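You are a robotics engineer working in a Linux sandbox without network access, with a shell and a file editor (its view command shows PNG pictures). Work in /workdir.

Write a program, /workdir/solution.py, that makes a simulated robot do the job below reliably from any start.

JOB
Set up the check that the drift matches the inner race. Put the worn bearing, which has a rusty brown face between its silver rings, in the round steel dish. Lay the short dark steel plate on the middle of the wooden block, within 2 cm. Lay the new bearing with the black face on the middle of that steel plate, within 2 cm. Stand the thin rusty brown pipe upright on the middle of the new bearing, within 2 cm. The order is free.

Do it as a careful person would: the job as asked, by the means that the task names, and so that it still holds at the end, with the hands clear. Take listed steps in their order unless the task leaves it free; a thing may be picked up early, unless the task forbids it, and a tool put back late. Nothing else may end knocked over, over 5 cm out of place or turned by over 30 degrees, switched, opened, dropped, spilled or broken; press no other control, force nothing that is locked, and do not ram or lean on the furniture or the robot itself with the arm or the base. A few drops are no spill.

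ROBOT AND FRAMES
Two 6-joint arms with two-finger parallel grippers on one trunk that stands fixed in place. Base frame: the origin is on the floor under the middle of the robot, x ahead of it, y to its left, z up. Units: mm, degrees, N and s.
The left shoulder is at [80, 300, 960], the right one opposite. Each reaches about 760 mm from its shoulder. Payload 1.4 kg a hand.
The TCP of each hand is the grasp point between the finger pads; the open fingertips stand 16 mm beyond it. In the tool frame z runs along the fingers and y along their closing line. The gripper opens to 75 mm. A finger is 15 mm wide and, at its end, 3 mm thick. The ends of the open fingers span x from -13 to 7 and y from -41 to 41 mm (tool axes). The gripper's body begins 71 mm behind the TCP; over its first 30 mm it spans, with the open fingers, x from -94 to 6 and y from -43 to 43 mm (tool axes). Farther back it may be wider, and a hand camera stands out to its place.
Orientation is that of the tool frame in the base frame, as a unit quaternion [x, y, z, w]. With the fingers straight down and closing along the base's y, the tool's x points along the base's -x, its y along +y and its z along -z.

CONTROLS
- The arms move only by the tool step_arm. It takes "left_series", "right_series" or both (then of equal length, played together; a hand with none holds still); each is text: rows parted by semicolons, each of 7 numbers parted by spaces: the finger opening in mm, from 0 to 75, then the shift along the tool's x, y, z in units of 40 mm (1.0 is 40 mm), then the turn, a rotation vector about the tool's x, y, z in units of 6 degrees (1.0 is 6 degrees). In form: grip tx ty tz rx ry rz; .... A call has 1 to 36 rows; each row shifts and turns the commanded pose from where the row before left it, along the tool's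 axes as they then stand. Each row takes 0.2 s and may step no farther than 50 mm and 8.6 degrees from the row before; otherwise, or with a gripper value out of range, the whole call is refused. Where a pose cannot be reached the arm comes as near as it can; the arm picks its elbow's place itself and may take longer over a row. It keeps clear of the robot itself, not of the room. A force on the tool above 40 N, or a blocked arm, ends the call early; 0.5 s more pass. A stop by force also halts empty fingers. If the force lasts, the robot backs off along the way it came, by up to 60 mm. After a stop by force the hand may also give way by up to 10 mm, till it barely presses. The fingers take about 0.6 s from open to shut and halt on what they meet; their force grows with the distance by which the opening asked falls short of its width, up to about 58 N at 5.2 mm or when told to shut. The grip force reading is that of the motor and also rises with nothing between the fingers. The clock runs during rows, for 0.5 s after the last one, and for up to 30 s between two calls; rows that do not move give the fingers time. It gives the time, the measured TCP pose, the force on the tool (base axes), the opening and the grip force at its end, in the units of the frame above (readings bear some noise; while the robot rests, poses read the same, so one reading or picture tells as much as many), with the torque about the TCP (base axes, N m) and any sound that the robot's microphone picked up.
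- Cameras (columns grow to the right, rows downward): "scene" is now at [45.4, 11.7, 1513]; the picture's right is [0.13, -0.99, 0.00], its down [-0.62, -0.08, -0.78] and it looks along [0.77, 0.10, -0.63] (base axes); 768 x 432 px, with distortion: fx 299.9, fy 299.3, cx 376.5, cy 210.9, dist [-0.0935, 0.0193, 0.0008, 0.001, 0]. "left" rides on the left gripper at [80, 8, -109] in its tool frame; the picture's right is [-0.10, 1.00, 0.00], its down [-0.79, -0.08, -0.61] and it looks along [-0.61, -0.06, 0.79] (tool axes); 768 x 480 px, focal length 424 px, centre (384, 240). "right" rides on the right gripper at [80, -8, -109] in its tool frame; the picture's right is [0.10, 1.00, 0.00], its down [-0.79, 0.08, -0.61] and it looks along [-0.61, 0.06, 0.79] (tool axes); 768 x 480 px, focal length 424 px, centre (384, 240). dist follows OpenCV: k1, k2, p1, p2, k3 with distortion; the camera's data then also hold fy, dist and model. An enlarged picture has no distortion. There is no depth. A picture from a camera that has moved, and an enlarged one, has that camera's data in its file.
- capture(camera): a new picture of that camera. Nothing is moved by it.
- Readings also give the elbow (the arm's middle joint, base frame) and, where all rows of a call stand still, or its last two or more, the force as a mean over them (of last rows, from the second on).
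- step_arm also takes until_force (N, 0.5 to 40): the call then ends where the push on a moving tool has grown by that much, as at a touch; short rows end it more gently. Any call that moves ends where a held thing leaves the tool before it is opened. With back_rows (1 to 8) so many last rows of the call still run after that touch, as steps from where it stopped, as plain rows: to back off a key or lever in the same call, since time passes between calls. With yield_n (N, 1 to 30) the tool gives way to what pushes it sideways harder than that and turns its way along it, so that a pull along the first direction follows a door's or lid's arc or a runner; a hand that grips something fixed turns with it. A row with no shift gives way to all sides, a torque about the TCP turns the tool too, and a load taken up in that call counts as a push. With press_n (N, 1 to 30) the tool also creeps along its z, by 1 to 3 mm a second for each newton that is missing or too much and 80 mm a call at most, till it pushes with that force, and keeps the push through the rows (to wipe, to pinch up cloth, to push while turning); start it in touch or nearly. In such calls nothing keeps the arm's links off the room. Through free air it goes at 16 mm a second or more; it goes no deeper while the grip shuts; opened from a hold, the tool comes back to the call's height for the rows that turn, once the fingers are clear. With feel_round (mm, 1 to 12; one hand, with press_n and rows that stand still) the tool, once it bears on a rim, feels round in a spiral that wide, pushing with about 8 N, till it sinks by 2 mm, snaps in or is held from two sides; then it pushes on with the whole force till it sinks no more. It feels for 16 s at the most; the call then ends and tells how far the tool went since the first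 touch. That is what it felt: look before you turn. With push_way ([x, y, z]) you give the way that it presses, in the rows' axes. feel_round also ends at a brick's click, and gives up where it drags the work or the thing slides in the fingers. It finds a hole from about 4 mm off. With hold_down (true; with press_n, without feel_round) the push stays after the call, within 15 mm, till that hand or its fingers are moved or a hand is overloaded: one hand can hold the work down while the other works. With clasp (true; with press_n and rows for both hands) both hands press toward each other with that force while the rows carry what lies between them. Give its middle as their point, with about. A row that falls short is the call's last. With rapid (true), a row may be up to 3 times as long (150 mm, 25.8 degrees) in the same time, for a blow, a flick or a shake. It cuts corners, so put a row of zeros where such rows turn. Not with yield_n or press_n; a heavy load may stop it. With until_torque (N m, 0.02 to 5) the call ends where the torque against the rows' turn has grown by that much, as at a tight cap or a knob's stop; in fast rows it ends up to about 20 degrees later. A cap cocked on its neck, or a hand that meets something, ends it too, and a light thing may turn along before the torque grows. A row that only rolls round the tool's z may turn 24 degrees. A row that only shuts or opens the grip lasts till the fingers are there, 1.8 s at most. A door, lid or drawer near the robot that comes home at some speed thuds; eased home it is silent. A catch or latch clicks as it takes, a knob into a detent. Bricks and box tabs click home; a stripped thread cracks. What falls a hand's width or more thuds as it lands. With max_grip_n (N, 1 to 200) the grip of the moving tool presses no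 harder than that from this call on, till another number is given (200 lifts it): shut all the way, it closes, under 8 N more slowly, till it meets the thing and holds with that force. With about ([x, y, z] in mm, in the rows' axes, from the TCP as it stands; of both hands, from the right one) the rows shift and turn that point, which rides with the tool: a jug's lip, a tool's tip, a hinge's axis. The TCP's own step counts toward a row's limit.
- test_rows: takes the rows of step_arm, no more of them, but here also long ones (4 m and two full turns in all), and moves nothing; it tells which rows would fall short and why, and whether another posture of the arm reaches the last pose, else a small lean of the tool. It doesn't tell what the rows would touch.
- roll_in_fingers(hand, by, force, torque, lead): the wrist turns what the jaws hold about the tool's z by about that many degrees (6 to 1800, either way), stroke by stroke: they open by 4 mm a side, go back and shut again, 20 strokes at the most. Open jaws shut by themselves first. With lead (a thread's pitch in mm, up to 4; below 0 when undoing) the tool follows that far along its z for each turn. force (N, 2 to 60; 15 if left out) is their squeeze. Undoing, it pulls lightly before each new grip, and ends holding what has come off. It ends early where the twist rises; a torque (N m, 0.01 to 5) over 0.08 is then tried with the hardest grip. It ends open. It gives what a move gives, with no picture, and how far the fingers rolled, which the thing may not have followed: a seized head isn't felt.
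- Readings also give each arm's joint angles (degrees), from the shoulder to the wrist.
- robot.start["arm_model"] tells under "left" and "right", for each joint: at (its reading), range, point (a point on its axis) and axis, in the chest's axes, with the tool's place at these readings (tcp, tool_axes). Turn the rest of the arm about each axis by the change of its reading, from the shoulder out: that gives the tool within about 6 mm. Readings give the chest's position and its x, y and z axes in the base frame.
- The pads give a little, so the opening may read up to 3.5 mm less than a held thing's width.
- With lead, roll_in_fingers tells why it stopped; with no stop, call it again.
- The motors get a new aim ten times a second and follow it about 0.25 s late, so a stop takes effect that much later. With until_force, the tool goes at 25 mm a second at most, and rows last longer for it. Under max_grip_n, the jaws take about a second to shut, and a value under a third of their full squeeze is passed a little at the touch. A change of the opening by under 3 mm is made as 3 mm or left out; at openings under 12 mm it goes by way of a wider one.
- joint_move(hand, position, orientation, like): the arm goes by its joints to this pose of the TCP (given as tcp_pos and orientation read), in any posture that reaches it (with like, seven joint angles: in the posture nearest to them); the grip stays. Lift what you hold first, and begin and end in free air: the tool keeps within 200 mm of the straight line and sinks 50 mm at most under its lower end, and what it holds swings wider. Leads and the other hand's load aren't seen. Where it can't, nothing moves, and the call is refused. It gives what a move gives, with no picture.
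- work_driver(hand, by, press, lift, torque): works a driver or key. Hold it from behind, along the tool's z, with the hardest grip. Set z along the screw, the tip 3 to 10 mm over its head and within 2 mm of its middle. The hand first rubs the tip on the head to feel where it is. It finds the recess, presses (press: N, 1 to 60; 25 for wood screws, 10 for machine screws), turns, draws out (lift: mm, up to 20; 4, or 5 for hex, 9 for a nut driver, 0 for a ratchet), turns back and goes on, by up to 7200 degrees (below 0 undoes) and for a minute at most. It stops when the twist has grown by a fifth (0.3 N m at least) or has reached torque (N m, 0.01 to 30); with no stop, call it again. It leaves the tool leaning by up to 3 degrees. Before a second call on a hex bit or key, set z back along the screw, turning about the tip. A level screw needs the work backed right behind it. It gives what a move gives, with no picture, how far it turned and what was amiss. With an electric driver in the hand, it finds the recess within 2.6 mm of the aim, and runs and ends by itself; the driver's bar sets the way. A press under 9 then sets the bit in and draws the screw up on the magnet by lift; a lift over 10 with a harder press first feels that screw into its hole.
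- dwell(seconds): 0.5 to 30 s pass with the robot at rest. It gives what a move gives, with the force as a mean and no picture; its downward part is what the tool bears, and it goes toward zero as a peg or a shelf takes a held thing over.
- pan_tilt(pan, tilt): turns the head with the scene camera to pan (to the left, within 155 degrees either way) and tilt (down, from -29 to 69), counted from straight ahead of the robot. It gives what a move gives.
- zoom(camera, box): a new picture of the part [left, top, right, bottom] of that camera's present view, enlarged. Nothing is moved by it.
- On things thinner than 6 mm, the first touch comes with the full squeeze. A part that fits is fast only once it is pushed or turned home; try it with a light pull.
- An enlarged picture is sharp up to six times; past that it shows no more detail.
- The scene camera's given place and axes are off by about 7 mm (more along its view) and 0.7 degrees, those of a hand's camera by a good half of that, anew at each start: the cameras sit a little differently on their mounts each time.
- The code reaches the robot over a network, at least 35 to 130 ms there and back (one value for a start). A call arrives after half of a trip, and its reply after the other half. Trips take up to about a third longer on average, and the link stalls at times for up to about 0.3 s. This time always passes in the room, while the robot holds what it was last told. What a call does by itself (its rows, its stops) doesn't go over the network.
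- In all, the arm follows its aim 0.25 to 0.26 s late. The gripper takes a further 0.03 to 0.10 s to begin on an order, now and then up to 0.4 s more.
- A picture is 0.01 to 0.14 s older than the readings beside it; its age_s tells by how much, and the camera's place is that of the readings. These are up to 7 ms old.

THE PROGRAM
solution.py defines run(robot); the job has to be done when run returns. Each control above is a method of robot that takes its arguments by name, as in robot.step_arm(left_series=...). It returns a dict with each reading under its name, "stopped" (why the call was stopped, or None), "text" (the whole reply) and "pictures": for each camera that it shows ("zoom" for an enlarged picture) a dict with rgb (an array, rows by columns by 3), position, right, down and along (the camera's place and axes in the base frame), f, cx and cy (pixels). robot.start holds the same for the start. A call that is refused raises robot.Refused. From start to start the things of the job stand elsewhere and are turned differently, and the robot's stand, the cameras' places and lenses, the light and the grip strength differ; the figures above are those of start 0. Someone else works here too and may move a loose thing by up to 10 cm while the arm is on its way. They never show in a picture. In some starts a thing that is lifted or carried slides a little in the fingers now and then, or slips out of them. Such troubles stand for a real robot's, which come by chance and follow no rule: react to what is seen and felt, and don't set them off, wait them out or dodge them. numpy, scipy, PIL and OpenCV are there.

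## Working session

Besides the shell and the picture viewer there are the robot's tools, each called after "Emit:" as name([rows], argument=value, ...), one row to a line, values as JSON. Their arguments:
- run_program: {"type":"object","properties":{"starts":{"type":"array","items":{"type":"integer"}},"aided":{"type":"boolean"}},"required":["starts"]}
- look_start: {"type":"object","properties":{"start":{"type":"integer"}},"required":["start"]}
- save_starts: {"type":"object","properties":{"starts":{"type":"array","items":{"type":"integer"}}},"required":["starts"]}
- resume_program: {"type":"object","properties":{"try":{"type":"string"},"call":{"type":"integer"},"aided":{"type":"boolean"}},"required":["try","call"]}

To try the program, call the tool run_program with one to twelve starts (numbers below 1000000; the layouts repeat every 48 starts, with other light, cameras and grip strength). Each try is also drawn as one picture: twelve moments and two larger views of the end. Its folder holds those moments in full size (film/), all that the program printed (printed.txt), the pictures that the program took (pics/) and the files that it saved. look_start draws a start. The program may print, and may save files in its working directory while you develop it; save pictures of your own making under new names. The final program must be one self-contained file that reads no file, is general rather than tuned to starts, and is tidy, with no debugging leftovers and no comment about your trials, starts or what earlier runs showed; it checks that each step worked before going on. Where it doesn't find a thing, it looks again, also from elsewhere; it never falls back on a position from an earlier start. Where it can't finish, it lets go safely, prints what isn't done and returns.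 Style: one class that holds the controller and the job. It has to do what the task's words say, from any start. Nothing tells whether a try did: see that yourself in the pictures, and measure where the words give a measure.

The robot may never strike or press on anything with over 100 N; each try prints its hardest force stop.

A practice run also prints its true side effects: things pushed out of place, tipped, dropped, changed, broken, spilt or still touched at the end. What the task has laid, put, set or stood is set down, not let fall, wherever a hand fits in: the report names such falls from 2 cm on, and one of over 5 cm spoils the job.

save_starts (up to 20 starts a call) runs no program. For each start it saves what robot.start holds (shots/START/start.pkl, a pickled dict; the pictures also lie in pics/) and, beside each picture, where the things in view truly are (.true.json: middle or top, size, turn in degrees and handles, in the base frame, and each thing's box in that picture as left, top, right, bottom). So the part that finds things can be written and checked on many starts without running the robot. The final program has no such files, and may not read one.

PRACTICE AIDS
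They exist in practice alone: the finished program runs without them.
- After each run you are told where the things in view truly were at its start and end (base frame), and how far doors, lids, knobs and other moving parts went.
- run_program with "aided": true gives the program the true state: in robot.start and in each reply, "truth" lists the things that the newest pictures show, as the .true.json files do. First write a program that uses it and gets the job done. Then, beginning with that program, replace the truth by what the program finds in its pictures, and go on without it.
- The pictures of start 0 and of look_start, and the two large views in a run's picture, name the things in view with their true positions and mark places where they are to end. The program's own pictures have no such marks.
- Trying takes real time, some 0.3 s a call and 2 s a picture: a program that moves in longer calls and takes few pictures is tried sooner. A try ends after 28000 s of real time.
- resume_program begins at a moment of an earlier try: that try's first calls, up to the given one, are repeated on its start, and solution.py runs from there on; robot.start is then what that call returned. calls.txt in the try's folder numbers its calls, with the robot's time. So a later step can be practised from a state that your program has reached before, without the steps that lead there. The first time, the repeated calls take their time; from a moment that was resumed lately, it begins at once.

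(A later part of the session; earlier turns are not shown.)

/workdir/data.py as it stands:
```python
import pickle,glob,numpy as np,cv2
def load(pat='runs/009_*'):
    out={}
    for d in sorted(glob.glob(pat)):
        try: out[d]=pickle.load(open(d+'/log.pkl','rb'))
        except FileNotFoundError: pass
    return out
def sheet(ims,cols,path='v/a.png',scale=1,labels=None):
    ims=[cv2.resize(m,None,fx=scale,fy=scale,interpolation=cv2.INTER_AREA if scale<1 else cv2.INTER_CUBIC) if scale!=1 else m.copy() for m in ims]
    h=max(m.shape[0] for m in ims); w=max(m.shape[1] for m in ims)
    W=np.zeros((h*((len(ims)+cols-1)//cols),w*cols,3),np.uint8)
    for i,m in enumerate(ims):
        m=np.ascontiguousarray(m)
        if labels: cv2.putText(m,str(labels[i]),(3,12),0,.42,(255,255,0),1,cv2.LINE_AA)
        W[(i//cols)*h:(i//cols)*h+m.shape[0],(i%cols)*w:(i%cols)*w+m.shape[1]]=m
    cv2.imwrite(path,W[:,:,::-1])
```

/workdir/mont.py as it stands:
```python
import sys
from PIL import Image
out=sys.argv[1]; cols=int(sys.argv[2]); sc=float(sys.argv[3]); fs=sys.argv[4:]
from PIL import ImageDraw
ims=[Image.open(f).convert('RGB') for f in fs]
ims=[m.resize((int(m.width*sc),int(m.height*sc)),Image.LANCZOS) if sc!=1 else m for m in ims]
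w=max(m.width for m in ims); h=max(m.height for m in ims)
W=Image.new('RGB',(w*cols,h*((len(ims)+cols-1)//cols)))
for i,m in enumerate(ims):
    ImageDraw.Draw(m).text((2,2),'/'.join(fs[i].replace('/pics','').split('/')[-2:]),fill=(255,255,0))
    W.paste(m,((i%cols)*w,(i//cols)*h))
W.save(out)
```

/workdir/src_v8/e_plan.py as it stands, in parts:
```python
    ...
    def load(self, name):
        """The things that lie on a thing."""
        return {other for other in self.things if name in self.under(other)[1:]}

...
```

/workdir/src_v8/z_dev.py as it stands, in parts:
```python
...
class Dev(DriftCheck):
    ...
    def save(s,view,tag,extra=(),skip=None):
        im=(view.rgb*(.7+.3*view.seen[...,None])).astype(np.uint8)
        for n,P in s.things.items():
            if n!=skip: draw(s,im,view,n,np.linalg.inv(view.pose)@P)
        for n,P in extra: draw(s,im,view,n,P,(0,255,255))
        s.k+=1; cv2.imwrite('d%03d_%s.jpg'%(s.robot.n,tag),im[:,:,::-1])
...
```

Emit:
run_program(starts=[257,258,259,260,261,262,263,264,265,266,267,268], aided=false)

```text
start 257: the program ran to its end; ended at 545 s after 265 calls; force stops 0; side effects: none; picture: runs/054_start257/film.png
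truly, at the start (base frame, mm): worn bearing middle [657.0, 139.0, 866.0], turned 33.0 degrees; dish top [606.0, 281.0, 874.0], turned -91.0 degrees; short press plate middle [527.0, -44.0, 866.0], turned -90.0 degrees; hardwood block top [620.0, 1.0, 898.0], turned -90.0 degrees; new bearing middle [570.0, 139.0, 866.0], turned 100.0 degrees; steel drift pipe middle [524.0, -226.0, 872.0], turned -85.0 degrees; steel parts dish middle [606.0, 281.0, 881.0], turned -91.0 degrees; new bearing inner race middle [570.0, 139.0, 866.0], turned to 0.0 degrees (shut 0.0, open 360.0); worn bearing inner race middle [657.0, 139.0, 866.0], turned to 0.0 degrees (shut 0.0, open 360.0); hardwood block middle [620.0, 1.0, 879.0], turned -90.0 degrees
truly, at the end (base frame, mm): worn bearing middle [606.0, 284.0, 880.0], turned 54.0 degrees; dish top [606.0, 281.0, 874.0], turned -91.0 degrees; short press plate middle [624.0, 0.0, 904.0], turned -150.0 degrees; hardwood block top [620.0, 1.0, 898.0], turned -90.0 degrees; new bearing middle [621.0, 0.0, 916.0], turned 92.0 degrees; steel drift pipe middle [621.0, 4.0, 990.0], turned 43.0 degrees; worn bearing inner race middle [606.0, 284.0, 880.0], turned to 1.0 degrees (shut 0.0, open 360.0); steel parts dish middle [606.0, 281.0, 881.0], turned -91.0 degrees; long nut driver middle [748.0, 437.0, 871.0], turned -90.0 degrees; housing screw middle [715.0, -690.0, 864.0], turned -10.0 degrees
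truly, parts that move: new bearing inner race turns from 0 (shut) to 360 (open) degrees: 0 at the start, 0 to 0 on the way, 0 at the end; worn bearing inner race turns from 0 (shut) to 360 (open) degrees: 0 at the start, -0.5 to 1 on the way, 1 at the end; shaft seal box lid turns from 0 (shut) to 150 (open) degrees: -0 at the start, -0 to -0 on the way, -0 at the end; repair kit box lid turns from 0 (shut) to 150 (open) degrees: -0 at the start, -0 to -0 on the way, -0 at the end; bearing box lid turns from 0 (shut) to 150 (open) degrees: -0 at the start, -0 to -0 on the way, -0 at the end; front puller jaw turns from -6 (shut) to 28 (open) degrees: -0.3 at the start, -0.3 to -0.3 on the way, -0.3 at the end
Looking again: the worn isn't seen where it was.

start 258: the program ran to its end; ended at 600 s after 286 calls; force stops 0; side effects: none; picture: runs/054_start258/film.png
truly, at the start (base frame, mm): worn bearing middle [562.0, 54.0, 866.0], turned -110.0 degrees; dish top [497.0, 278.0, 874.0], turned -131.0 degrees; short press plate middle [442.0, -102.0, 866.0], turned -90.0 degrees; hardwood block top [520.0, -80.0, 898.0], turned -90.0 degrees; new bearing middle [459.0, 29.0, 866.0], turned 23.0 degrees; steel drift pipe middle [424.0, -226.0, 872.0], turned -85.0 degrees; steel parts dish middle [497.0, 278.0, 881.0], turned -131.0 degrees; hardwood block middle [520.0, -80.0, 879.0], turned -90.0 degrees; new bearing inner race middle [459.0, 29.0, 866.0], turned to 0.0 degrees (shut 0.0, open 360.0); worn bearing inner race middle [562.0, 54.0, 866.0], turned to 0.0 degrees (shut 0.0, open 360.0); pump seal plate middle [778.0, -295.0, 894.0], turned -105.0 degrees; long nut driver middle [648.0, 437.0, 871.0], turned -90.0 degrees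; earth lug middle [812.0, -223.0, 866.0], turned -75.0 degrees
truly, at the end (base frame, mm): worn bearing middle [497.0, 280.0, 880.0], turned -90.0 degrees; dish top [497.0, 278.0, 874.0], turned -131.0 degrees; short press plate middle [521.0, -80.0, 904.0], turned -160.0 degrees; hardwood block top [521.0, -80.0, 898.0], turned -90.0 degrees; new bearing middle [523.0, -80.0, 916.0], turned 3.0 degrees; steel drift pipe middle [523.0, -83.0, 990.0], turned 46.0 degrees; worn bearing inner race middle [497.0, 280.0, 880.0], turned to 0.0 degrees (shut 0.0, open 360.0); steel parts dish middle [497.0, 278.0, 881.0], turned -131.0 degrees; long nut driver middle [648.0, 437.0, 871.0], turned -90.0 degrees; housing screw middle [615.0, -690.0, 864.0], turned -10.0 degrees; housing screw middle [623.0, -725.0, 864.0], turned -1.0 degrees; housing screw middle [615.0, -760.0, 864.0], turned 8.0 degrees; housing screw middle [623.0, -795.0, 864.0], turned 17.0 degrees; rubber mallet middle [750.0, 720.0, 889.0], turned -86.0 degrees
truly, parts that move: new bearing inner race turns from 0 (shut) to 360 (open) degrees: 0 at the start, 0 to 0.7 on the way, 0.6 at the end; worn bearing inner race turns from 0 (shut) to 360 (open) degrees: 0 at the start, 0 to 0 on the way, 0 at the end; repair kit box lid turns from 0 (shut) to 150 (open) degrees: -0 at the start, -0 to -0 on the way, -0 at the end; front puller jaw turns from -6 (shut) to 28 (open) degrees: -0.3 at the start, -0.3 to -0.3 on the way, -0.3 at the end; upper puller jaw turns from -6 (shut) to 28 (open) degrees: 21 at the start, 21 to 21 on the way, 21 at the end; puller spindle slides from -60 (shut) to 2 (open) mm: 0 at the start, 0 to 0 on the way, 0 at the end; puller screw turns from -14400 (shut)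 to 480 (open) degrees: -0 at the start, -0 to -0 on the way, -0 at the end; rear puller jaw turns from -6 (shut) to 28 (open) degrees: -0 at the start, -0 to -0 on the way, -0 at the end
Looking again: the right arm was stopped: stopped in row 10 (right hand): the held thing left the tool; the commanded pose is now the measured one.
Looking again: the right arm was stopped: stopped in row 6 (right hand): the held thing left the tool; the commanded pose is now the measured one.

start 259: the program ran to its end; ended at 426 s after 221 calls; force stops 0; side effects: none; picture: runs/054_start259/film.png
truly, at the start (base frame, mm): worn bearing middle [662.0, 68.0, 866.0], turned 103.0 degrees; dish top [595.0, 274.0, 874.0], turned -22.0 degrees; short press plate middle [507.0, -73.0, 866.0], turned -90.0 degrees; hardwood block top [620.0, -82.0, 898.0], turned -90.0 degrees; new bearing middle [558.0, 56.0, 866.0], turned 111.0 degrees; steel drift pipe middle [524.0, -226.0, 872.0], turned -85.0 degrees; steel parts dish middle [595.0, 274.0, 881.0], turned -22.0 degrees; new bearing inner race middle [558.0, 56.0, 866.0], turned to 0.0 degrees (shut 0.0, open 360.0); hardwood block middle [620.0, -82.0, 879.0], turned -90.0 degrees; worn bearing inner race middle [662.0, 68.0, 866.0], turned to 0.0 degrees (shut 0.0, open 360.0); long nut driver middle [748.0, 437.0, 871.0], turned -90.0 degrees
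truly, at the end (base frame, mm): worn bearing middle [593.0, 275.0, 880.0], turned 126.0 degrees; dish top [595.0, 274.0, 874.0], turned -22.0 degrees; short press plate middle [620.0, -80.0, 904.0], turned -158.0 degrees; hardwood block top [620.0, -82.0, 898.0], turned -90.0 degrees; new bearing middle [621.0, -83.0, 916.0], turned 96.0 degrees; steel drift pipe middle [621.0, -83.0, 990.0], turned 29.0 degrees; worn bearing inner race middle [593.0, 275.0, 880.0], turned to 0.0 degrees (shut 0.0, open 360.0); steel parts dish middle [595.0, 274.0, 881.0], turned -22.0 degrees; long nut driver middle [748.0, 437.0, 871.0], turned -90.0 degrees; housing screw middle [715.0, -690.0, 864.0], turned -10.0 degrees
truly, parts that move: new bearing inner race turns from 0 (shut) to 360 (open) degrees: 0 at the start, -0.2 to 0.5 on the way, 0.5 at the end; worn bearing inner race turns from 0 (shut) to 360 (open) degrees: 0 at the start, 0 to 0 on the way, 0 at the end; repair kit box lid turns from 0 (shut) to 150 (open) degrees: -0 at the start, -0 to -0 on the way, -0 at the end; front puller jaw turns from -6 (shut) to 28 (open) degrees: -0.3 at the start, -0.3 to -0.3 on the way, -0.3 at the end
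Looking again: the fingers didn't close on the new.

start 260: the program ran to its end; ended at 391 s after 209 calls; force stops 0; side effects: none; picture: runs/054_start260/film.png
truly, at the start (base frame, mm): worn bearing middle [666.0, 55.0, 866.0], turned -152.0 degrees; dish top [615.0, 231.0, 874.0], turned 15.0 degrees; short press plate middle [505.0, 44.0, 866.0], turned -90.0 degrees; hardwood block top [620.0, -78.0, 898.0], turned -90.0 degrees; new bearing middle [589.0, 35.0, 866.0], turned 75.0 degrees; steel drift pipe middle [524.0, -326.0, 872.0], turned -85.0 degrees; steel parts dish middle [615.0, 231.0, 881.0], turned 15.0 degrees; hardwood block middle [620.0, -78.0, 879.0], turned -90.0 degrees; new bearing inner race middle [589.0, 35.0, 866.0], turned to 0.0 degrees (shut 0.0, open 360.0); long nut driver middle [748.0, 337.0, 871.0], turned -90.0 degrees; worn bearing inner race middle [666.0, 55.0, 866.0], turned to 0.0 degrees (shut 0.0, open 360.0)
truly, at the end (base frame, mm): worn bearing middle [617.0, 234.0, 880.0], turned -145.0 degrees; dish top [615.0, 231.0, 874.0], turned 15.0 degrees; short press plate middle [620.0, -78.0, 904.0], turned -160.0 degrees; hardwood block top [620.0, -78.0, 898.0], turned -90.0 degrees; new bearing middle [620.0, -77.0, 916.0], turned 67.0 degrees; steel drift pipe middle [620.0, -78.0, 990.0], turned 41.0 degrees; worn bearing inner race middle [617.0, 234.0, 880.0], turned to 0.0 degrees (shut 0.0, open 360.0); steel parts dish middle [615.0, 231.0, 881.0], turned 15.0 degrees; long nut driver middle [748.0, 337.0, 871.0], turned -90.0 degrees
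truly, parts that move: new bearing inner race turns from 0 (shut) to 360 (open) degrees: 0 at the start, -0.7 to 0 on the way, -0.6 at the end; worn bearing inner race turns from 0 (shut) to 360 (open) degrees: 0 at the start, 0 to 0 on the way, 0 at the end; shaft seal box lid turns from 0 (shut) to 150 (open) degrees: -0 at the start, -0 to -0 on the way, -0 at the end; repair kit box lid turns from 0 (shut) to 150 (open) degrees: -0 at the start, -0 to -0 on the way, -0 at the end

start 261: the program ran to its end; ended at 381 s after 207 calls; force stops 0; side effects: none; picture: runs/054_start261/film.png
truly, at the start (base frame, mm): worn bearing middle [712.0, 115.0, 866.0], turned -85.0 degrees; dish top [651.0, 295.0, 874.0], turned -122.0 degrees; short press plate middle [585.0, 8.0, 866.0], turned -90.0 degrees; hardwood block top [670.0, -6.0, 898.0], turned -90.0 degrees; new bearing middle [603.0, 94.0, 866.0], turned -149.0 degrees; steel drift pipe middle [574.0, -226.0, 872.0], turned -85.0 degrees; steel parts dish middle [651.0, 295.0, 881.0], turned -122.0 degrees; new bearing inner race middle [603.0, 94.0, 866.0], turned to 0.0 degrees (shut 0.0, open 360.0); worn bearing inner race middle [712.0, 115.0, 866.0], turned to 0.0 degrees (shut 0.0, open 360.0); hardwood block middle [670.0, -6.0, 879.0], turned -90.0 degrees; long nut driver middle [798.0, 437.0, 871.0], turned -90.0 degrees
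truly, at the end (base frame, mm): worn bearing middle [656.0, 299.0, 880.0], turned -74.0 degrees; dish top [651.0, 295.0, 874.0], turned -122.0 degrees; short press plate middle [670.0, -5.0, 904.0], turned -29.0 degrees; hardwood block top [670.0, -6.0, 898.0], turned -90.0 degrees; new bearing middle [671.0, -4.0, 916.0], turned -149.0 degrees; steel drift pipe middle [672.0, -7.0, 990.0], turned 44.0 degrees; worn bearing inner race middle [656.0, 299.0, 880.0], turned to 0.0 degrees (shut 0.0, open 360.0); steel parts dish middle [651.0, 295.0, 881.0], turned -122.0 degrees
truly, parts that move: new bearing inner race turns from 0 (shut) to 360 (open) degrees: 0 at the start, -0.2 to 0 on the way, -0 at the end; worn bearing inner race turns from 0 (shut) to 360 (open) degrees: 0 at the start, 0 to 0 on the way, 0 at the end; repair kit box lid turns from 0 (shut) to 150 (open) degrees: -0 at the start, -0 to -0 on the way, -0 at the end; shaft seal box lid turns from 0 (shut) to 150 (open) degrees: -0 at the start, -0 to -0 on the way, -0 at the end; front puller jaw turns from -6 (shut) to 28 (open) degrees: -0.3 at the start, -0.3 to -0.3 on the way, -0.3 at the end

start 262: the program ran to its end; ended at 454 s after 229 calls; force stops 0; side effects: none; picture: runs/054_start262/film.png
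truly, at the start (base frame, mm): worn bearing middle [687.0, 32.0, 866.0], turned 134.0 degrees; dish top [638.0, 287.0, 874.0], turned -2.0 degrees; short press plate middle [548.0, -94.0, 866.0], turned -90.0 degrees; hardwood block top [670.0, -76.0, 898.0], turned -90.0 degrees; new bearing middle [609.0, 39.0, 866.0], turned -16.0 degrees; steel drift pipe middle [574.0, -226.0, 872.0], turned -85.0 degrees; steel parts dish middle [638.0, 287.0, 881.0], turned -2.0 degrees; new bearing inner race middle [609.0, 39.0, 866.0], turned to 0.0 degrees (shut 0.0, open 360.0); hardwood block middle [670.0, -76.0, 879.0], turned -90.0 degrees; worn bearing inner race middle [687.0, 32.0, 866.0], turned to 0.0 degrees (shut 0.0, open 360.0); long nut driver middle [798.0, 437.0, 871.0], turned -90.0 degrees
truly, at the end (base frame, mm): worn bearing middle [646.0, 288.0, 880.0], turned 157.0 degrees; dish top [638.0, 287.0, 874.0], turned -2.0 degrees; short press plate middle [674.0, -75.0, 904.0], turned -160.0 degrees; hardwood block top [670.0, -76.0, 898.0], turned -90.0 degrees; new bearing middle [675.0, -76.0, 916.0], turned -26.0 degrees; steel drift pipe middle [675.0, -74.0, 990.0], turned 74.0 degrees; steel parts dish middle [638.0, 287.0, 881.0], turned -2.0 degrees; worn bearing inner race middle [646.0, 288.0, 880.0], turned to 0.0 degrees (shut 0.0, open 360.0)
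truly, parts that move: new bearing inner race turns from 0 (shut) to 360 (open) degrees: 0 at the start, 0 to 8.2 on the way, 8.1 at the end; worn bearing inner race turns from 0 (shut) to 360 (open) degrees: 0 at the start, 0 to 0 on the way, 0 at the end; front puller jaw turns from -6 (shut) to 28 (open) degrees: -0.3 at the start, -0.3 to -0.3 on the way, -0.3 at the end

start 263: the program ran to its end; ended at 447 s after 238 calls; force stops 0; side effects: none; picture: runs/054_start263/film.png
truly, at the start (base frame, mm): worn bearing middle [667.0, 59.0, 866.0], turned 69.0 degrees; dish top [618.0, 258.0, 874.0], turned 165.0 degrees; short press plate middle [517.0, 7.0, 866.0], turned -90.0 degrees; hardwood block top [620.0, -75.0, 898.0], turned -90.0 degrees; new bearing middle [575.0, 59.0, 866.0], turned -17.0 degrees; steel drift pipe middle [524.0, -226.0, 872.0], turned -85.0 degrees; steel parts dish middle [618.0, 258.0, 881.0], turned 165.0 degrees; new bearing inner race middle [575.0, 59.0, 866.0], turned to 0.0 degrees (shut 0.0, open 360.0); hardwood block middle [620.0, -75.0, 879.0], turned -90.0 degrees; worn bearing inner race middle [667.0, 59.0, 866.0], turned to 0.0 degrees (shut 0.0, open 360.0); long nut driver middle [748.0, 437.0, 871.0], turned -90.0 degrees
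truly, at the end (base frame, mm): worn bearing middle [590.0, 253.0, 880.0], turned 68.0 degrees; dish top [631.0, 258.0, 874.0], turned 162.0 degrees; short press plate middle [619.0, -74.0, 904.0], turned -40.0 degrees; hardwood block top [620.0, -75.0, 898.0], turned -90.0 degrees; new bearing middle [620.0, -74.0, 916.0], turned -37.0 degrees; steel drift pipe middle [621.0, -74.0, 990.0], turned 80.0 degrees; worn bearing inner race middle [590.0, 253.0, 880.0], turned to 0.0 degrees (shut 0.0, open 360.0); steel parts dish middle [631.0, 258.0, 881.0], turned 162.0 degrees; long nut driver middle [748.0, 437.0, 871.0], turned -90.0 degrees; housing screw middle [715.0, -690.0, 864.0], turned -10.0 degrees
truly, parts that move: new bearing inner race turns from 0 (shut) to 360 (open) degrees: 0 at the start, 0 to 0.3 on the way, 0.3 at the end; worn bearing inner race turns from 0 (shut) to 360 (open) degrees: 0 at the start, 0 to 0 on the way, 0 at the end; repair kit box lid turns from 0 (shut) to 150 (open) degrees: -0 at the start, -0 to -0 on the way, -0 at the end; front puller jaw turns from -6 (shut) to 28 (open) degrees: -0.3 at the start, -0.3 to -0.3 on the way, -0.3 at the end; puller spindle slides from -60 (shut) to 2 (open) mm: 0 at the start, 0 to 0 on the way, 0 at the end
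Looking again: the fingers didn't close on the plate.

start 264: the program ran to its end; ended at 409 s after 212 calls; force stops 0; side effects: none; picture: runs/054_start264/film.png
truly, at the start (base frame, mm): worn bearing middle [642.0, 120.0, 866.0], turned 57.0 degrees; short press plate middle [521.0, 34.0, 866.0], turned -90.0 degrees; hardwood block top [620.0, 14.0, 898.0], turned -90.0 degrees; new bearing middle [560.0, 123.0, 866.0], turned 47.0 degrees; steel drift pipe middle [524.0, -226.0, 872.0], turned -85.0 degrees; steel parts dish middle [595.0, 352.0, 881.0], turned -123.0 degrees; new bearing inner race middle [560.0, 123.0, 866.0], turned to 0.0 degrees (shut 0.0, open 360.0); worn bearing inner race middle [642.0, 120.0, 866.0], turned to 0.0 degrees (shut 0.0, open 360.0); hardwood block middle [620.0, 14.0, 879.0], turned -90.0 degrees; long nut driver middle [748.0, 437.0, 871.0], turned -90.0 degrees
truly, at the end (base frame, mm): worn bearing middle [596.0, 354.0, 880.0], turned 77.0 degrees; dish top [595.0, 352.0, 874.0], turned -123.0 degrees; short press plate middle [619.0, 14.0, 904.0], turned -30.0 degrees; hardwood block top [620.0, 14.0, 898.0], turned -90.0 degrees; new bearing middle [619.0, 14.0, 916.0], turned 38.0 degrees; steel drift pipe middle [618.0, 14.0, 990.0], turned 37.0 degrees; worn bearing inner race middle [596.0, 354.0, 880.0], turned to 0.0 degrees (shut 0.0, open 360.0); steel parts dish middle [595.0, 352.0, 881.0], turned -123.0 degrees; long nut driver middle [748.0, 437.0, 871.0], turned -90.0 degrees; housing screw middle [715.0, -690.0, 864.0], turned -10.0 degrees
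truly, parts that move: new bearing inner race turns from 0 (shut) to 360 (open) degrees: 0 at the start, -1.2 to 0.7 on the way, -0.1 at the end; worn bearing inner race turns from 0 (shut) to 360 (open) degrees: 0 at the start, 0 to 0 on the way, 0 at the end; repair kit box lid turns from 0 (shut) to 150 (open) degrees: -0 at the start, -0 to -0 on the way, -0 at the end; shaft seal box lid turns from 0 (shut) to 150 (open) degrees: -0 at the start, -0 to -0 on the way, -0 at the end; front puller jaw turns from -6 (shut) to 28 (open) degrees: -0.3 at the start, -0.3 to -0.3 on the way, -0.3 at the end; upper puller jaw turns from -6 (shut) to 28 (open) degrees: 21 at the start, 21 to 21 on the way, 21 at the end; puller spindle slides from -60 (shut) to 2 (open) mm: 0 at the start, 0 to 0 on the way, 0 at the end

start 265: the program ran to its end; ended at 411 s after 206 calls; force stops 0; side effects: none; picture: runs/054_start265/film.png
truly, at the start (base frame, mm): worn bearing middle [667.0, 14.0, 866.0], turned 90.0 degrees; dish top [613.0, 204.0, 874.0], turned -110.0 degrees; short press plate middle [500.0, -35.0, 866.0], turned -90.0 degrees; hardwood block top [620.0, -87.0, 898.0], turned -90.0 degrees; new bearing middle [568.0, 18.0, 866.0], turned 134.0 degrees; steel drift pipe middle [524.0, -176.0, 872.0], turned -85.0 degrees; steel parts dish middle [613.0, 204.0, 881.0], turned -110.0 degrees; hardwood block middle [620.0, -87.0, 879.0], turned -90.0 degrees; new bearing inner race middle [568.0, 18.0, 866.0], turned to 0.0 degrees (shut 0.0, open 360.0); worn bearing inner race middle [667.0, 14.0, 866.0], turned to 0.0 degrees (shut 0.0, open 360.0)
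truly, at the end (base frame, mm): worn bearing middle [614.0, 208.0, 880.0], turned 107.0 degrees; dish top [613.0, 204.0, 874.0], turned -110.0 degrees; short press plate middle [622.0, -86.0, 904.0], turned -40.0 degrees; hardwood block top [620.0, -87.0, 898.0], turned -90.0 degrees; new bearing middle [622.0, -84.0, 916.0], turned 133.0 degrees; steel drift pipe middle [621.0, -83.0, 990.0], turned 36.0 degrees; worn bearing inner race middle [614.0, 208.0, 880.0], turned to -0.0 degrees (shut 0.0, open 360.0); steel parts dish middle [613.0, 204.0, 881.0], turned -110.0 degrees; long nut driver middle [748.0, 487.0, 871.0], turned -90.0 degrees; housing screw middle [715.0, -640.0, 864.0], turned -10.0 degrees; housing screw middle [723.0, -675.0, 864.0], turned -1.0 degrees
truly, parts that move: new bearing inner race turns from 0 (shut) to 360 (open) degrees: 0 at the start, 0 to 2 on the way, 2 at the end; worn bearing inner race turns from 0 (shut) to 360 (open) degrees: 0 at the start, 0 to 0 on the way, -0 at the end; repair kit box lid turns from 0 (shut) to 150 (open) degrees: -0 at the start, -0 to -0 on the way, -0 at the end; front puller jaw turns from -6 (shut) to 28 (open) degrees: -0.3 at the start, -0.3 to -0.3 on the way, -0.3 at the end

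start 266: the program ran to its end; ended at 444 s after 215 calls; force stops 0; side effects: none; picture: runs/054_start266/film.png
truly, at the start (base frame, mm): worn bearing middle [632.0, 8.0, 866.0], turned 1.0 degrees; dish top [585.0, 225.0, 874.0], turned 20.0 degrees; short press plate middle [541.0, -106.0, 866.0], turned -90.0 degrees; hardwood block top [620.0, -109.0, 898.0], turned -90.0 degrees; new bearing middle [562.0, -6.0, 866.0], turned 11.0 degrees; steel drift pipe middle [524.0, -226.0, 872.0], turned -85.0 degrees; steel parts dish middle [585.0, 225.0, 881.0], turned 20.0 degrees; hardwood block middle [620.0, -109.0, 879.0], turned -90.0 degrees; new bearing inner race middle [562.0, -6.0, 866.0], turned to 0.0 degrees (shut 0.0, open 360.0); worn bearing inner race middle [632.0, 8.0, 866.0], turned to 0.0 degrees (shut 0.0, open 360.0); long nut driver middle [748.0, 437.0, 871.0], turned -90.0 degrees
truly, at the end (base frame, mm): worn bearing middle [577.0, 232.0, 880.0], turned 20.0 degrees; dish top [585.0, 225.0, 874.0], turned 20.0 degrees; short press plate middle [620.0, -109.0, 904.0], turned -161.0 degrees; hardwood block top [620.0, -109.0, 898.0], turned -90.0 degrees; new bearing middle [620.0, -111.0, 916.0], turned 0.0 degrees; steel drift pipe middle [620.0, -112.0, 990.0], turned -6.0 degrees; worn bearing inner race middle [577.0, 232.0, 880.0], turned to -0.0 degrees (shut 0.0, open 360.0); steel parts dish middle [585.0, 225.0, 881.0], turned 20.0 degrees; long nut driver middle [748.0, 437.0, 871.0], turned -90.0 degrees; housing screw middle [715.0, -690.0, 864.0], turned -10.0 degrees
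truly, parts that move: new bearing inner race turns from 0 (shut) to 360 (open) degrees: 0 at the start, -0.2 to 0 on the way, -0.2 at the end; worn bearing inner race turns from 0 (shut) to 360 (open) degrees: 0 at the start, 0 to 0 on the way, -0 at the end; front puller jaw turns from -6 (shut) to 28 (open) degrees: -0.3 at the start, -0.3 to -0.3 on the way, -0.3 at the end
Looking again: the plate isn't seen where it was.

start 267: the program ran to its end; ended at 461 s after 226 calls; force stops 0; side effects: none; picture: runs/054_start267/film.png
truly, at the start (base frame, mm): worn bearing middle [692.0, 29.0, 866.0], turned 32.0 degrees; dish top [665.0, 184.0, 874.0], turned -144.0 degrees; short press plate middle [545.0, -55.0, 866.0], turned -90.0 degrees; hardwood block top [670.0, -109.0, 898.0], turned -90.0 degrees; new bearing middle [620.0, 34.0, 866.0], turned 157.0 degrees; steel drift pipe middle [574.0, -226.0, 872.0], turned -85.0 degrees; steel parts dish middle [665.0, 184.0, 881.0], turned -144.0 degrees; hardwood block middle [670.0, -109.0, 879.0], turned -90.0 degrees; new bearing inner race middle [620.0, 34.0, 866.0], turned to 0.0 degrees (shut 0.0, open 360.0); worn bearing inner race middle [692.0, 29.0, 866.0], turned to 0.0 degrees (shut 0.0, open 360.0); long nut driver middle [798.0, 437.0, 871.0], turned -90.0 degrees
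truly, at the end (base frame, mm): worn bearing middle [653.0, 190.0, 880.0], turned 44.0 degrees; dish top [665.0, 184.0, 874.0], turned -144.0 degrees; short press plate middle [670.0, -109.0, 904.0], turned -160.0 degrees; hardwood block top [670.0, -109.0, 898.0], turned -90.0 degrees; new bearing middle [673.0, -111.0, 916.0], turned 146.0 degrees; steel drift pipe middle [673.0, -111.0, 990.0], turned 27.0 degrees; worn bearing inner race middle [653.0, 190.0, 880.0], turned to 1.2 degrees (shut 0.0, open 360.0)
truly, parts that move: new bearing inner race turns from 0 (shut) to 360 (open) degrees: 0 at the start, -0.4 to 1.6 on the way, 1.6 at the end; worn bearing inner race turns from 0 (shut) to 360 (open) degrees: 0 at the start, 0 to 1.2 on the way, 1.2 at the end; shaft seal box lid turns from 0 (shut) to 150 (open) degrees: -0 at the start, -0 to -0 on the way, -0 at the end; front puller jaw turns from -6 (shut) to 28 (open) degrees: -0.3 at the start, -0.3 to -0.3 on the way, -0.3 at the end

start 268: the program ran to its end; ended at 548 s after 282 calls; force stops 0; side effects: none; picture: runs/054_start268/film.png
truly, at the start (base frame, mm): worn bearing middle [648.0, -43.0, 866.0], turned -133.0 degrees; dish top [596.0, 124.0, 874.0], turned 72.0 degrees; short press plate middle [512.0, -169.0, 866.0], turned -90.0 degrees; hardwood block top [620.0, -176.0, 898.0], turned -90.0 degrees; new bearing middle [578.0, -67.0, 866.0], turned 42.0 degrees; steel drift pipe middle [524.0, -276.0, 872.0], turned -85.0 degrees; hardwood block middle [620.0, -176.0, 879.0], turned -90.0 degrees; steel parts dish middle [596.0, 124.0, 881.0], turned 72.0 degrees; new bearing inner race middle [578.0, -67.0, 866.0], turned to 0.0 degrees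 (shut 0.0, open 360.0); worn bearing inner race middle [648.0, -43.0, 866.0], turned to 0.0 degrees (shut 0.0, open 360.0); long nut driver middle [748.0, 387.0, 871.0], turned -90.0 degrees
truly, at the end (base frame, mm): worn bearing middle [594.0, 122.0, 880.0], turned -118.0 degrees; dish top [596.0, 124.0, 874.0], turned 72.0 degrees; short press plate middle [624.0, -175.0, 904.0], turned -169.0 degrees; hardwood block top [620.0, -176.0, 898.0], turned -90.0 degrees; new bearing middle [624.0, -176.0, 916.0], turned 55.0 degrees; steel drift pipe middle [624.0, -174.0, 990.0], turned -139.0 degrees; new bearing inner race middle [624.0, -176.0, 916.0], turned to 1.5 degrees (shut 0.0, open 360.0); long nut driver middle [748.0, 387.0, 871.0], turned -90.0 degrees; hardwood block middle [620.0, -176.0, 879.0], turned -90.0 degrees
truly, parts that move: new bearing inner race turns from 0 (shut) to 360 (open) degrees: 0 at the start, 0 to 1.5 on the way, 1.5 at the end; worn bearing inner race turns from 0 (shut) to 360 (open) degrees: 0 at the start, 0 to 0 on the way, 0 at the end; front puller jaw turns from -6 (shut) to 28 (open) degrees: -0.3 at the start, -0.3 to -0.3 on the way, -0.3 at the end; puller spindle slides from -60 (shut) to 2 (open) mm: 0 at the start, 0 to 0 on the way, 0 at the end; upper puller jaw turns from -6 (shut) to 28 (open) degrees: 21 at the start, 21 to 21 on the way, 21 at the end
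Looking again: the right arm was stopped: stopped in row 3 (right hand): the held thing left the tool; the commanded pose is now the measured one.
Looking again: the right arm was stopped: stopped in row 1 (right hand): the held thing left the tool; the commanded pose is now the measured one.
```

```bash
cd /workdir && cp solution.py final_b.py && python3 - <<'E'
from PIL import Image, ImageDraw
import glob
ims=[]
for s in range(257,269):
    f=sorted(glob.glob(f'runs/054_start{s}/film/*.png'))[-1]
    im=Image.open(f).convert('RGB'); w,h=im.size
    c=im.crop((int(w*.25),int(h*.3),int(w*.75),int(h*.68))).resize((480,205),Image.LANCZOS)
    ImageDraw.Draw(c).text((3,3),str(s),fill=(255,255,0)); ims.append(c)
M=Image.new('RGB',(480*3,205*4))
for i,c in enumerate(ims): M.paste(c,(480*(i%3),205*(i//3)))
M.save('v/m.png')
E
```

```text
(no output)
```

View /workdir/v/m.png

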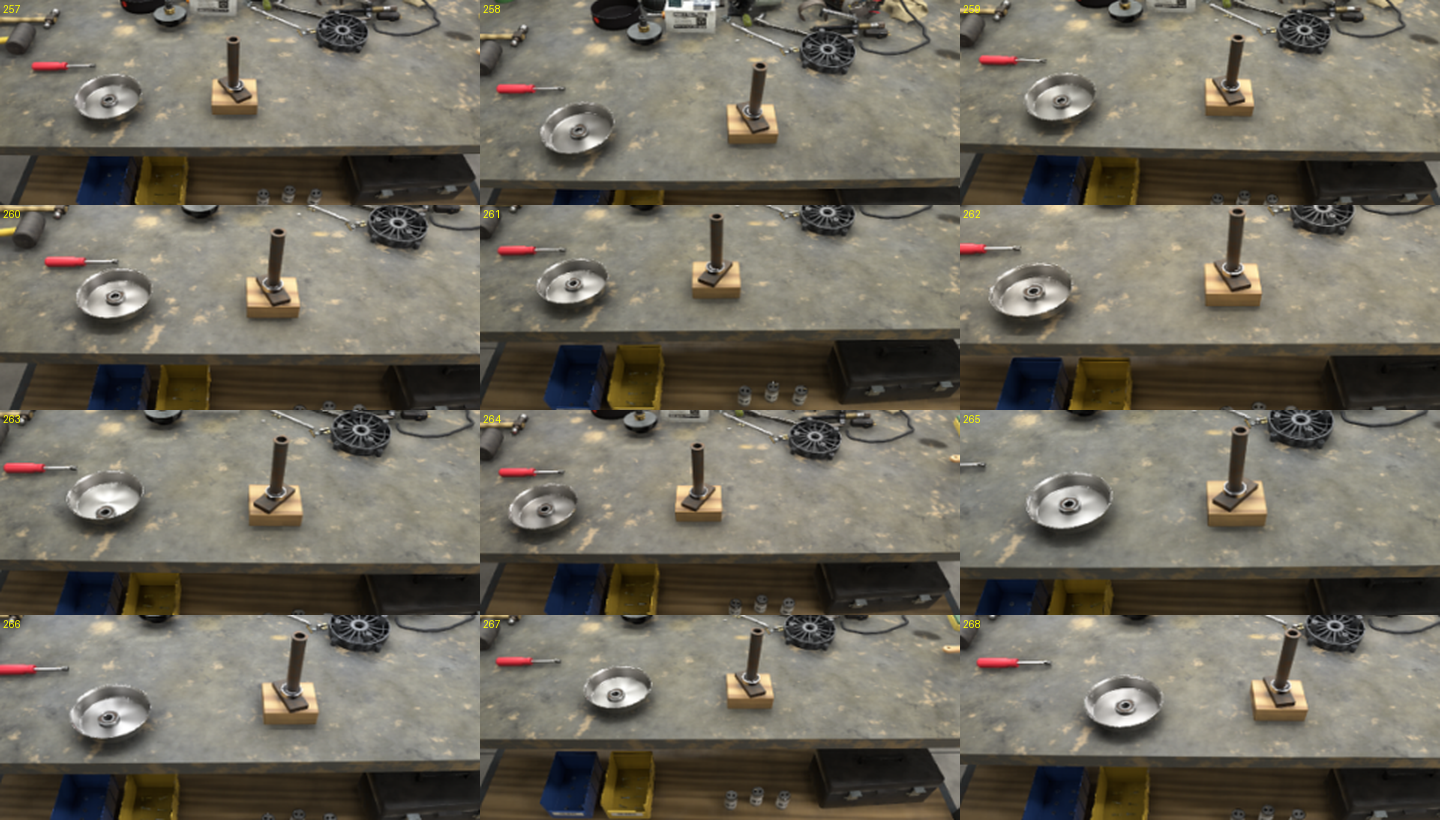

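View /workdir/runs/054_start263/film.png

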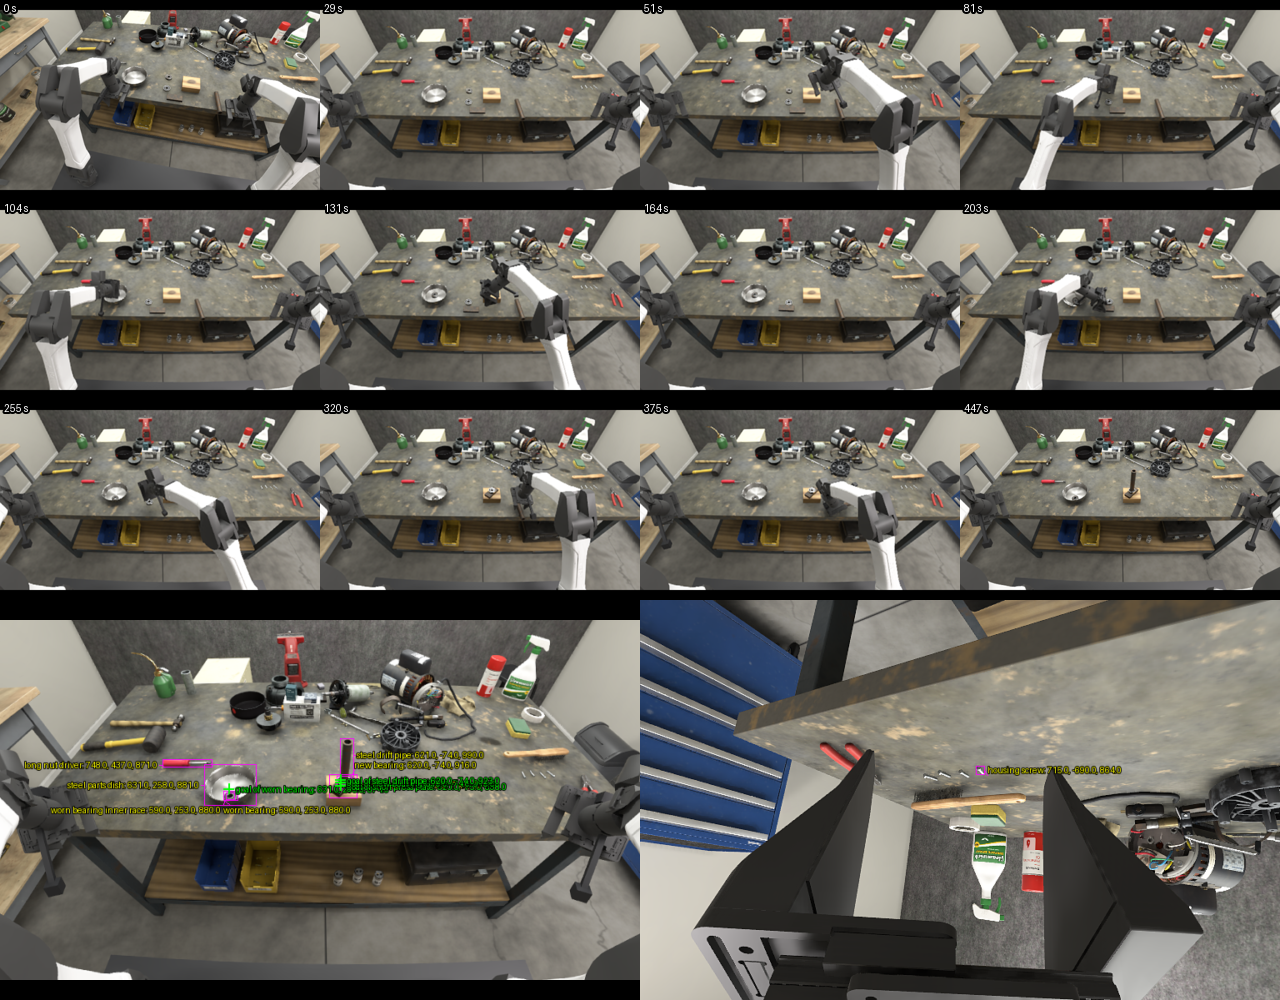

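```bash
cd /workdir && ls runs/054_start263/pics/*.png | head -24 | xargs -n1 basename | tr '\n' ' '; sed -n 20,60p runs/054_start263/calls.txt | tr '\n' ';'; cat rp.py
```

```text
000_left.png 000_right.png 000_scene.png 007_scene.png 008_zoom.png 009_zoom.png 010_zoom.png 011_zoom.png 012_zoom.png 014_zoom.png 015_zoom.png 016_zoom.png 017_zoom.png 019_zoom.png 022_left.png 027_right.png 032_left.png 036_left.png 048_left.png 051_left.png 064_zoom.png 065_zoom.png 066_zoom.png 068_zoom.png 20 51.0 s step_arm;21 51.0 s capture;22 59.5 s step_arm;23 70.1 s step_arm;24 70.1 s capture;25 75.3 s step_arm;26 76.5 s step_arm;27 76.6 s capture;28 78.4 s step_arm;29 80.2 s step_arm;30 81.1 s step_arm;31 82.1 s step_arm;32 83.1 s step_arm;33 84.1 s step_arm;34 85.7 s step_arm;35 87.7 s step_arm;36 89.6 s step_arm;37 89.7 s capture;38 93.6 s step_arm;39 93.7 s capture;40 97.5 s step_arm;41 98.9 s step_arm;42 100.1 s step_arm;43 101.9 s step_arm;44 103.2 s step_arm;45 104.2 s step_arm;46 106.3 s step_arm;47 107.7 s step_arm;48 112.5 s step_arm;49 112.5 s zoom;50 112.6 s zoom;51 119.3 s zoom;52 119.5 s zoom;53 131.0 s step_arm;54 131.1 s capture;55 135.8 s step_arm;56 137.0 s step_arm;57 137.0 s capture;58 138.8 s step_arm;59 139.6 s step_arm;60 141.1 s step_arm;"""Offline replay of the sights of a try from its saved pictures."""
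from lab import *
exec(open('src/z_dev.py').read().split('class Spy')[0].split("def draw")[0])
class Replay(DriftCheck):
    def __init__(s,d,seed=0):
        st=pickle.load(open('shots/%s/start.pkl'%d.split('start')[1],'rb')); s.d=d+'/pics/'; s.queue=[]
        s.verbose=True
        DriftCheck.__init__(s,types.SimpleNamespace(start=st,zoom=s.zoom_,capture=s.capture_))
        s.now=dict(st); s.random=np.random.default_rng(seed)
    def feed(s,*names): s.queue=list(names)
    def next(s,cam,kind):
        p=pic(s.d+s.queue.pop(0)+'_'+kind)
        if cam in HANDS:
            arm=s.arms[HANDS.index(cam)]; tool=s.view_of(p).pose@np.linalg.inv(arm.mount)
            tw,sh=arm.twist,arm.shift; arm.twist,arm.shift=np.eye(3),np.zeros(3)
            q=s.inverse(arm,tool[None])[0][0]
            for _ in range(5): q=q+s.step_toward(arm,q[None],tool[None],1)[0][0]
            arm.twist,arm.shift=tw,sh
            a=np.array(s.now[cam+'_joint angles'],float); a[arm.real]=q; s.now[cam+'_joint angles']=a
        return {'pictures':{kind:p}}
    def zoom_(s,camera,box): return s.next(camera,'zoom')
    def capture_(s,camera): return s.next(camera,camera)
    def scene_view(s,mid,half):
        v=s.view_of(pic(s.d+s.queue.pop(0)+'_zoom')); v.middle,v.bench,v.sharper=mid[1],s.bench_colour,True; return v
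    def note(s,what,*a):
        if not s.verbose: return
        rv=lambda R: Rotation.from_matrix(R).as_rotvec(degrees=True)
        if what=='located': print('   loc',a[0].hand,a[2],'%.2f'%a[3],rv(a[0].twist),a[0].shift)
        if what=='hold': print('   hold',len(a[1]),'%.2f'%a[3],a[2])
        if what=='stands': print('  STANDS foot',a[1],'tilt',a[2][:2]*57.3)
```

```bash
cd /workdir && python3 mont.py v/m.png 2 0.9 runs/054_start263/pics/036_left.png runs/054_start263/pics/051_left.png runs/054_start263/pics/017_zoom.png runs/054_start263/pics/065_zoom.png; cat runs/054_start263/pics/051_left.json; sed -n 1,30p lab.py; grep -h "located dish" runs/05[0-3]*/log.txt | awk '{print $5}' | sort | uniq -c
```

```text
{"position": [428.4, 281.9, 961.9], "right": [0.1479, 0.9888, 0.0191], "down": [0.0783, -0.031, 0.9964], "along": [0.9858, -0.1459, -0.082], "f": 424.2, "cx": 384.0, "cy": 240.0, "age_s": 0.108}import numpy as np,cv2,pickle,glob,types,time
from data import *
np.set_printoptions(precision=1,suppress=True,linewidth=170)
import os
SRC=''.join(open(f).read() for f in sorted(glob.glob('/workdir/src/[a-f]_*.py')))
exec(compile(SRC,'sol','exec'))
def make(start):
    return DriftCheck(types.SimpleNamespace(start=start))
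def draw(J,im,view,name,cam_pose,col=(0,255,0),k=1):
    P=cam_pose.copy(); eye=-P[:3,3]@P[:3,:3]
    if name in ROUND:
        sp=J.turn('Z',J.heading(eye)); P=P@J.pose(sp); eye=eye@sp
    pl,w,*ns=J.outline(name); f=np.maximum(*[eye@n.T-(pl*n).sum(1) for n in ns])>0
    for a,b in zip(J.pixels(view,J.apply(P,pl-.2*w))[f],J.pixels(view,J.apply(P,pl+.2*w))[f]):
        if np.abs(a).max()<5000: cv2.line(im,tuple(np.int32(((a+.5)*k-.5)*16)),tuple(np.int32(((b+.5)*k-.5)*16)),col,1,cv2.LINE_AA,4)
def toolpose(st,h): return DriftCheck.pose(Rotation.from_quat(st[h+'_orientation']).as_matrix(),st[h+'_tcp_pos'])
import json
TN={'worn bearing':'worn','new bearing':'new','short press plate':'plate','hardwood block':'block','steel drift pipe':'pipe','steel parts dish':'dish'}
def layout(s):
    out={}
    for f in sorted(glob.glob(f'/workdir/shots/{s}/pics/*.true.json')):
        t=json.load(open(f)); t=t if isinstance(t,list) else t.get('things',t)
        for a in t:
            if a['name'] in TN and 'centre' in a: out[TN[a['name']]]=DriftCheck.pose(DriftCheck.turn('ZX',a['yaw'],a['tilt']),a['centre'])
    return out
def pic(path):
    d=json.load(open(path+'.json')); d['rgb']=cv2.imread(path+'.png')[:,:,::-1].copy(); return d
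      1 0.45
      2 0.47
      2 0.48
      2 0.50
      2 0.51
      3 0.52
      1 0.55
```

View /workdir/v/m.png

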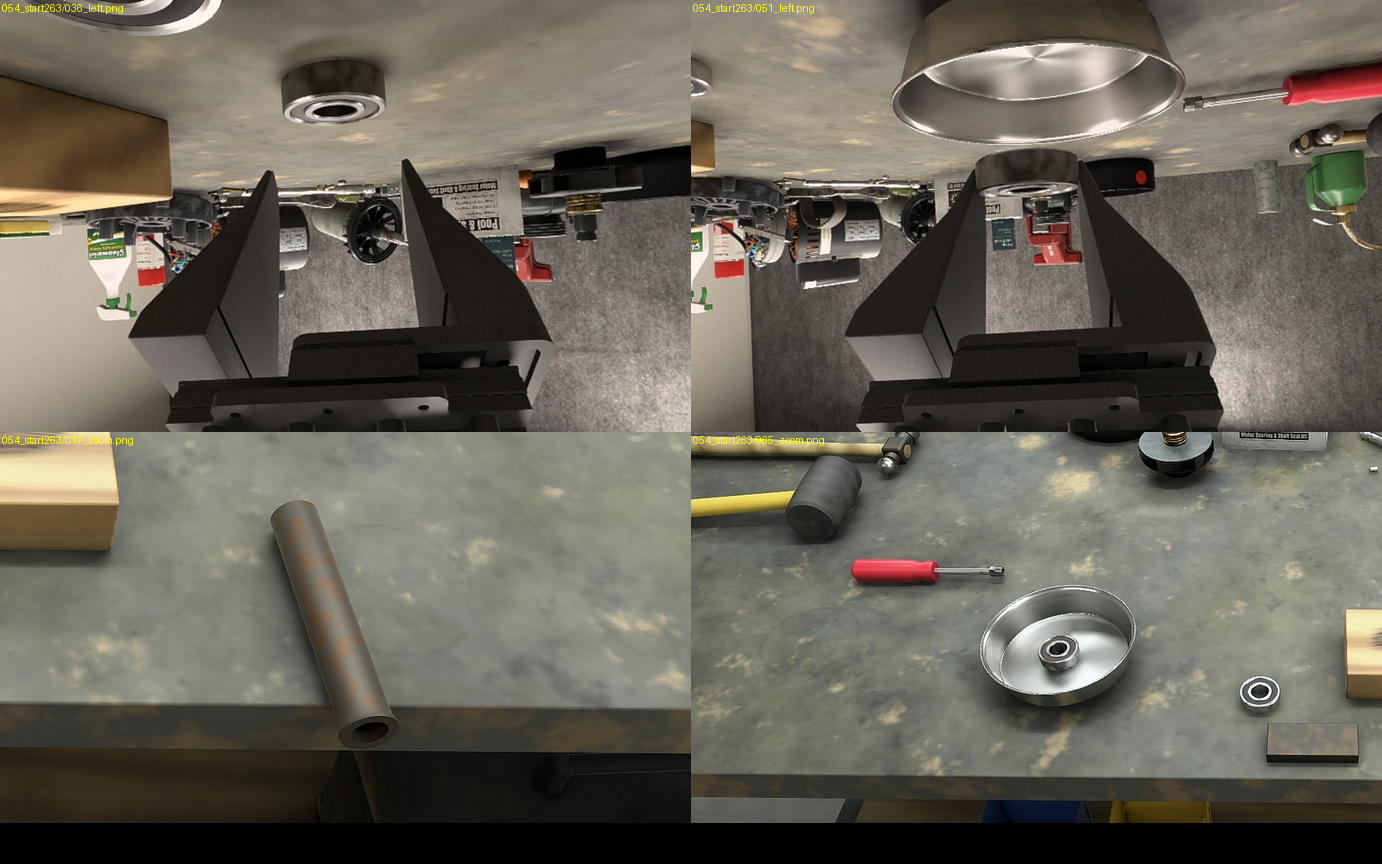

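Emit:
save_starts(starts=[263])

```text
shots/263: start.pkl, pics/000_scene.true.json, pics/000_right.true.json, pics/000_left.true.json
```

```bash
cd /workdir && python3 - <<'E'
import json,glob,os
from PIL import Image, ImageDraw
ims=[]
for f in sorted(glob.glob('runs/054_start263/pics/*_zoom.json')):
    d=json.load(open(f))
    if d['position'][2]>1400 and d['along'][1]>0.15 and d['f']<1500:
        im=Image.open(f[:-5]+'.png').convert('RGB').crop((250,100,768,400)); ImageDraw.Draw(im).text((3,3),os.path.basename(f),fill=(255,255,0)); ims.append(im)
M=Image.new('RGB',(518*3,300*((len(ims)+2)//3)))
for i,c in enumerate(ims): M.paste(c,(518*(i%3),300*(i//3)))
M.resize((M.width*3//4,M.height*3//4)).save('v/m.png')
for f in sorted(glob.glob('runs/054_start263/pics/*_left.json')):
    d=json.load(open(f)); print(os.path.basename(f),d['position'],d['along'])
E
```

```text
Traceback (most recent call last):
  File "<stdin>", line 10, in <module>
ValueError: height and width must be > 0
```

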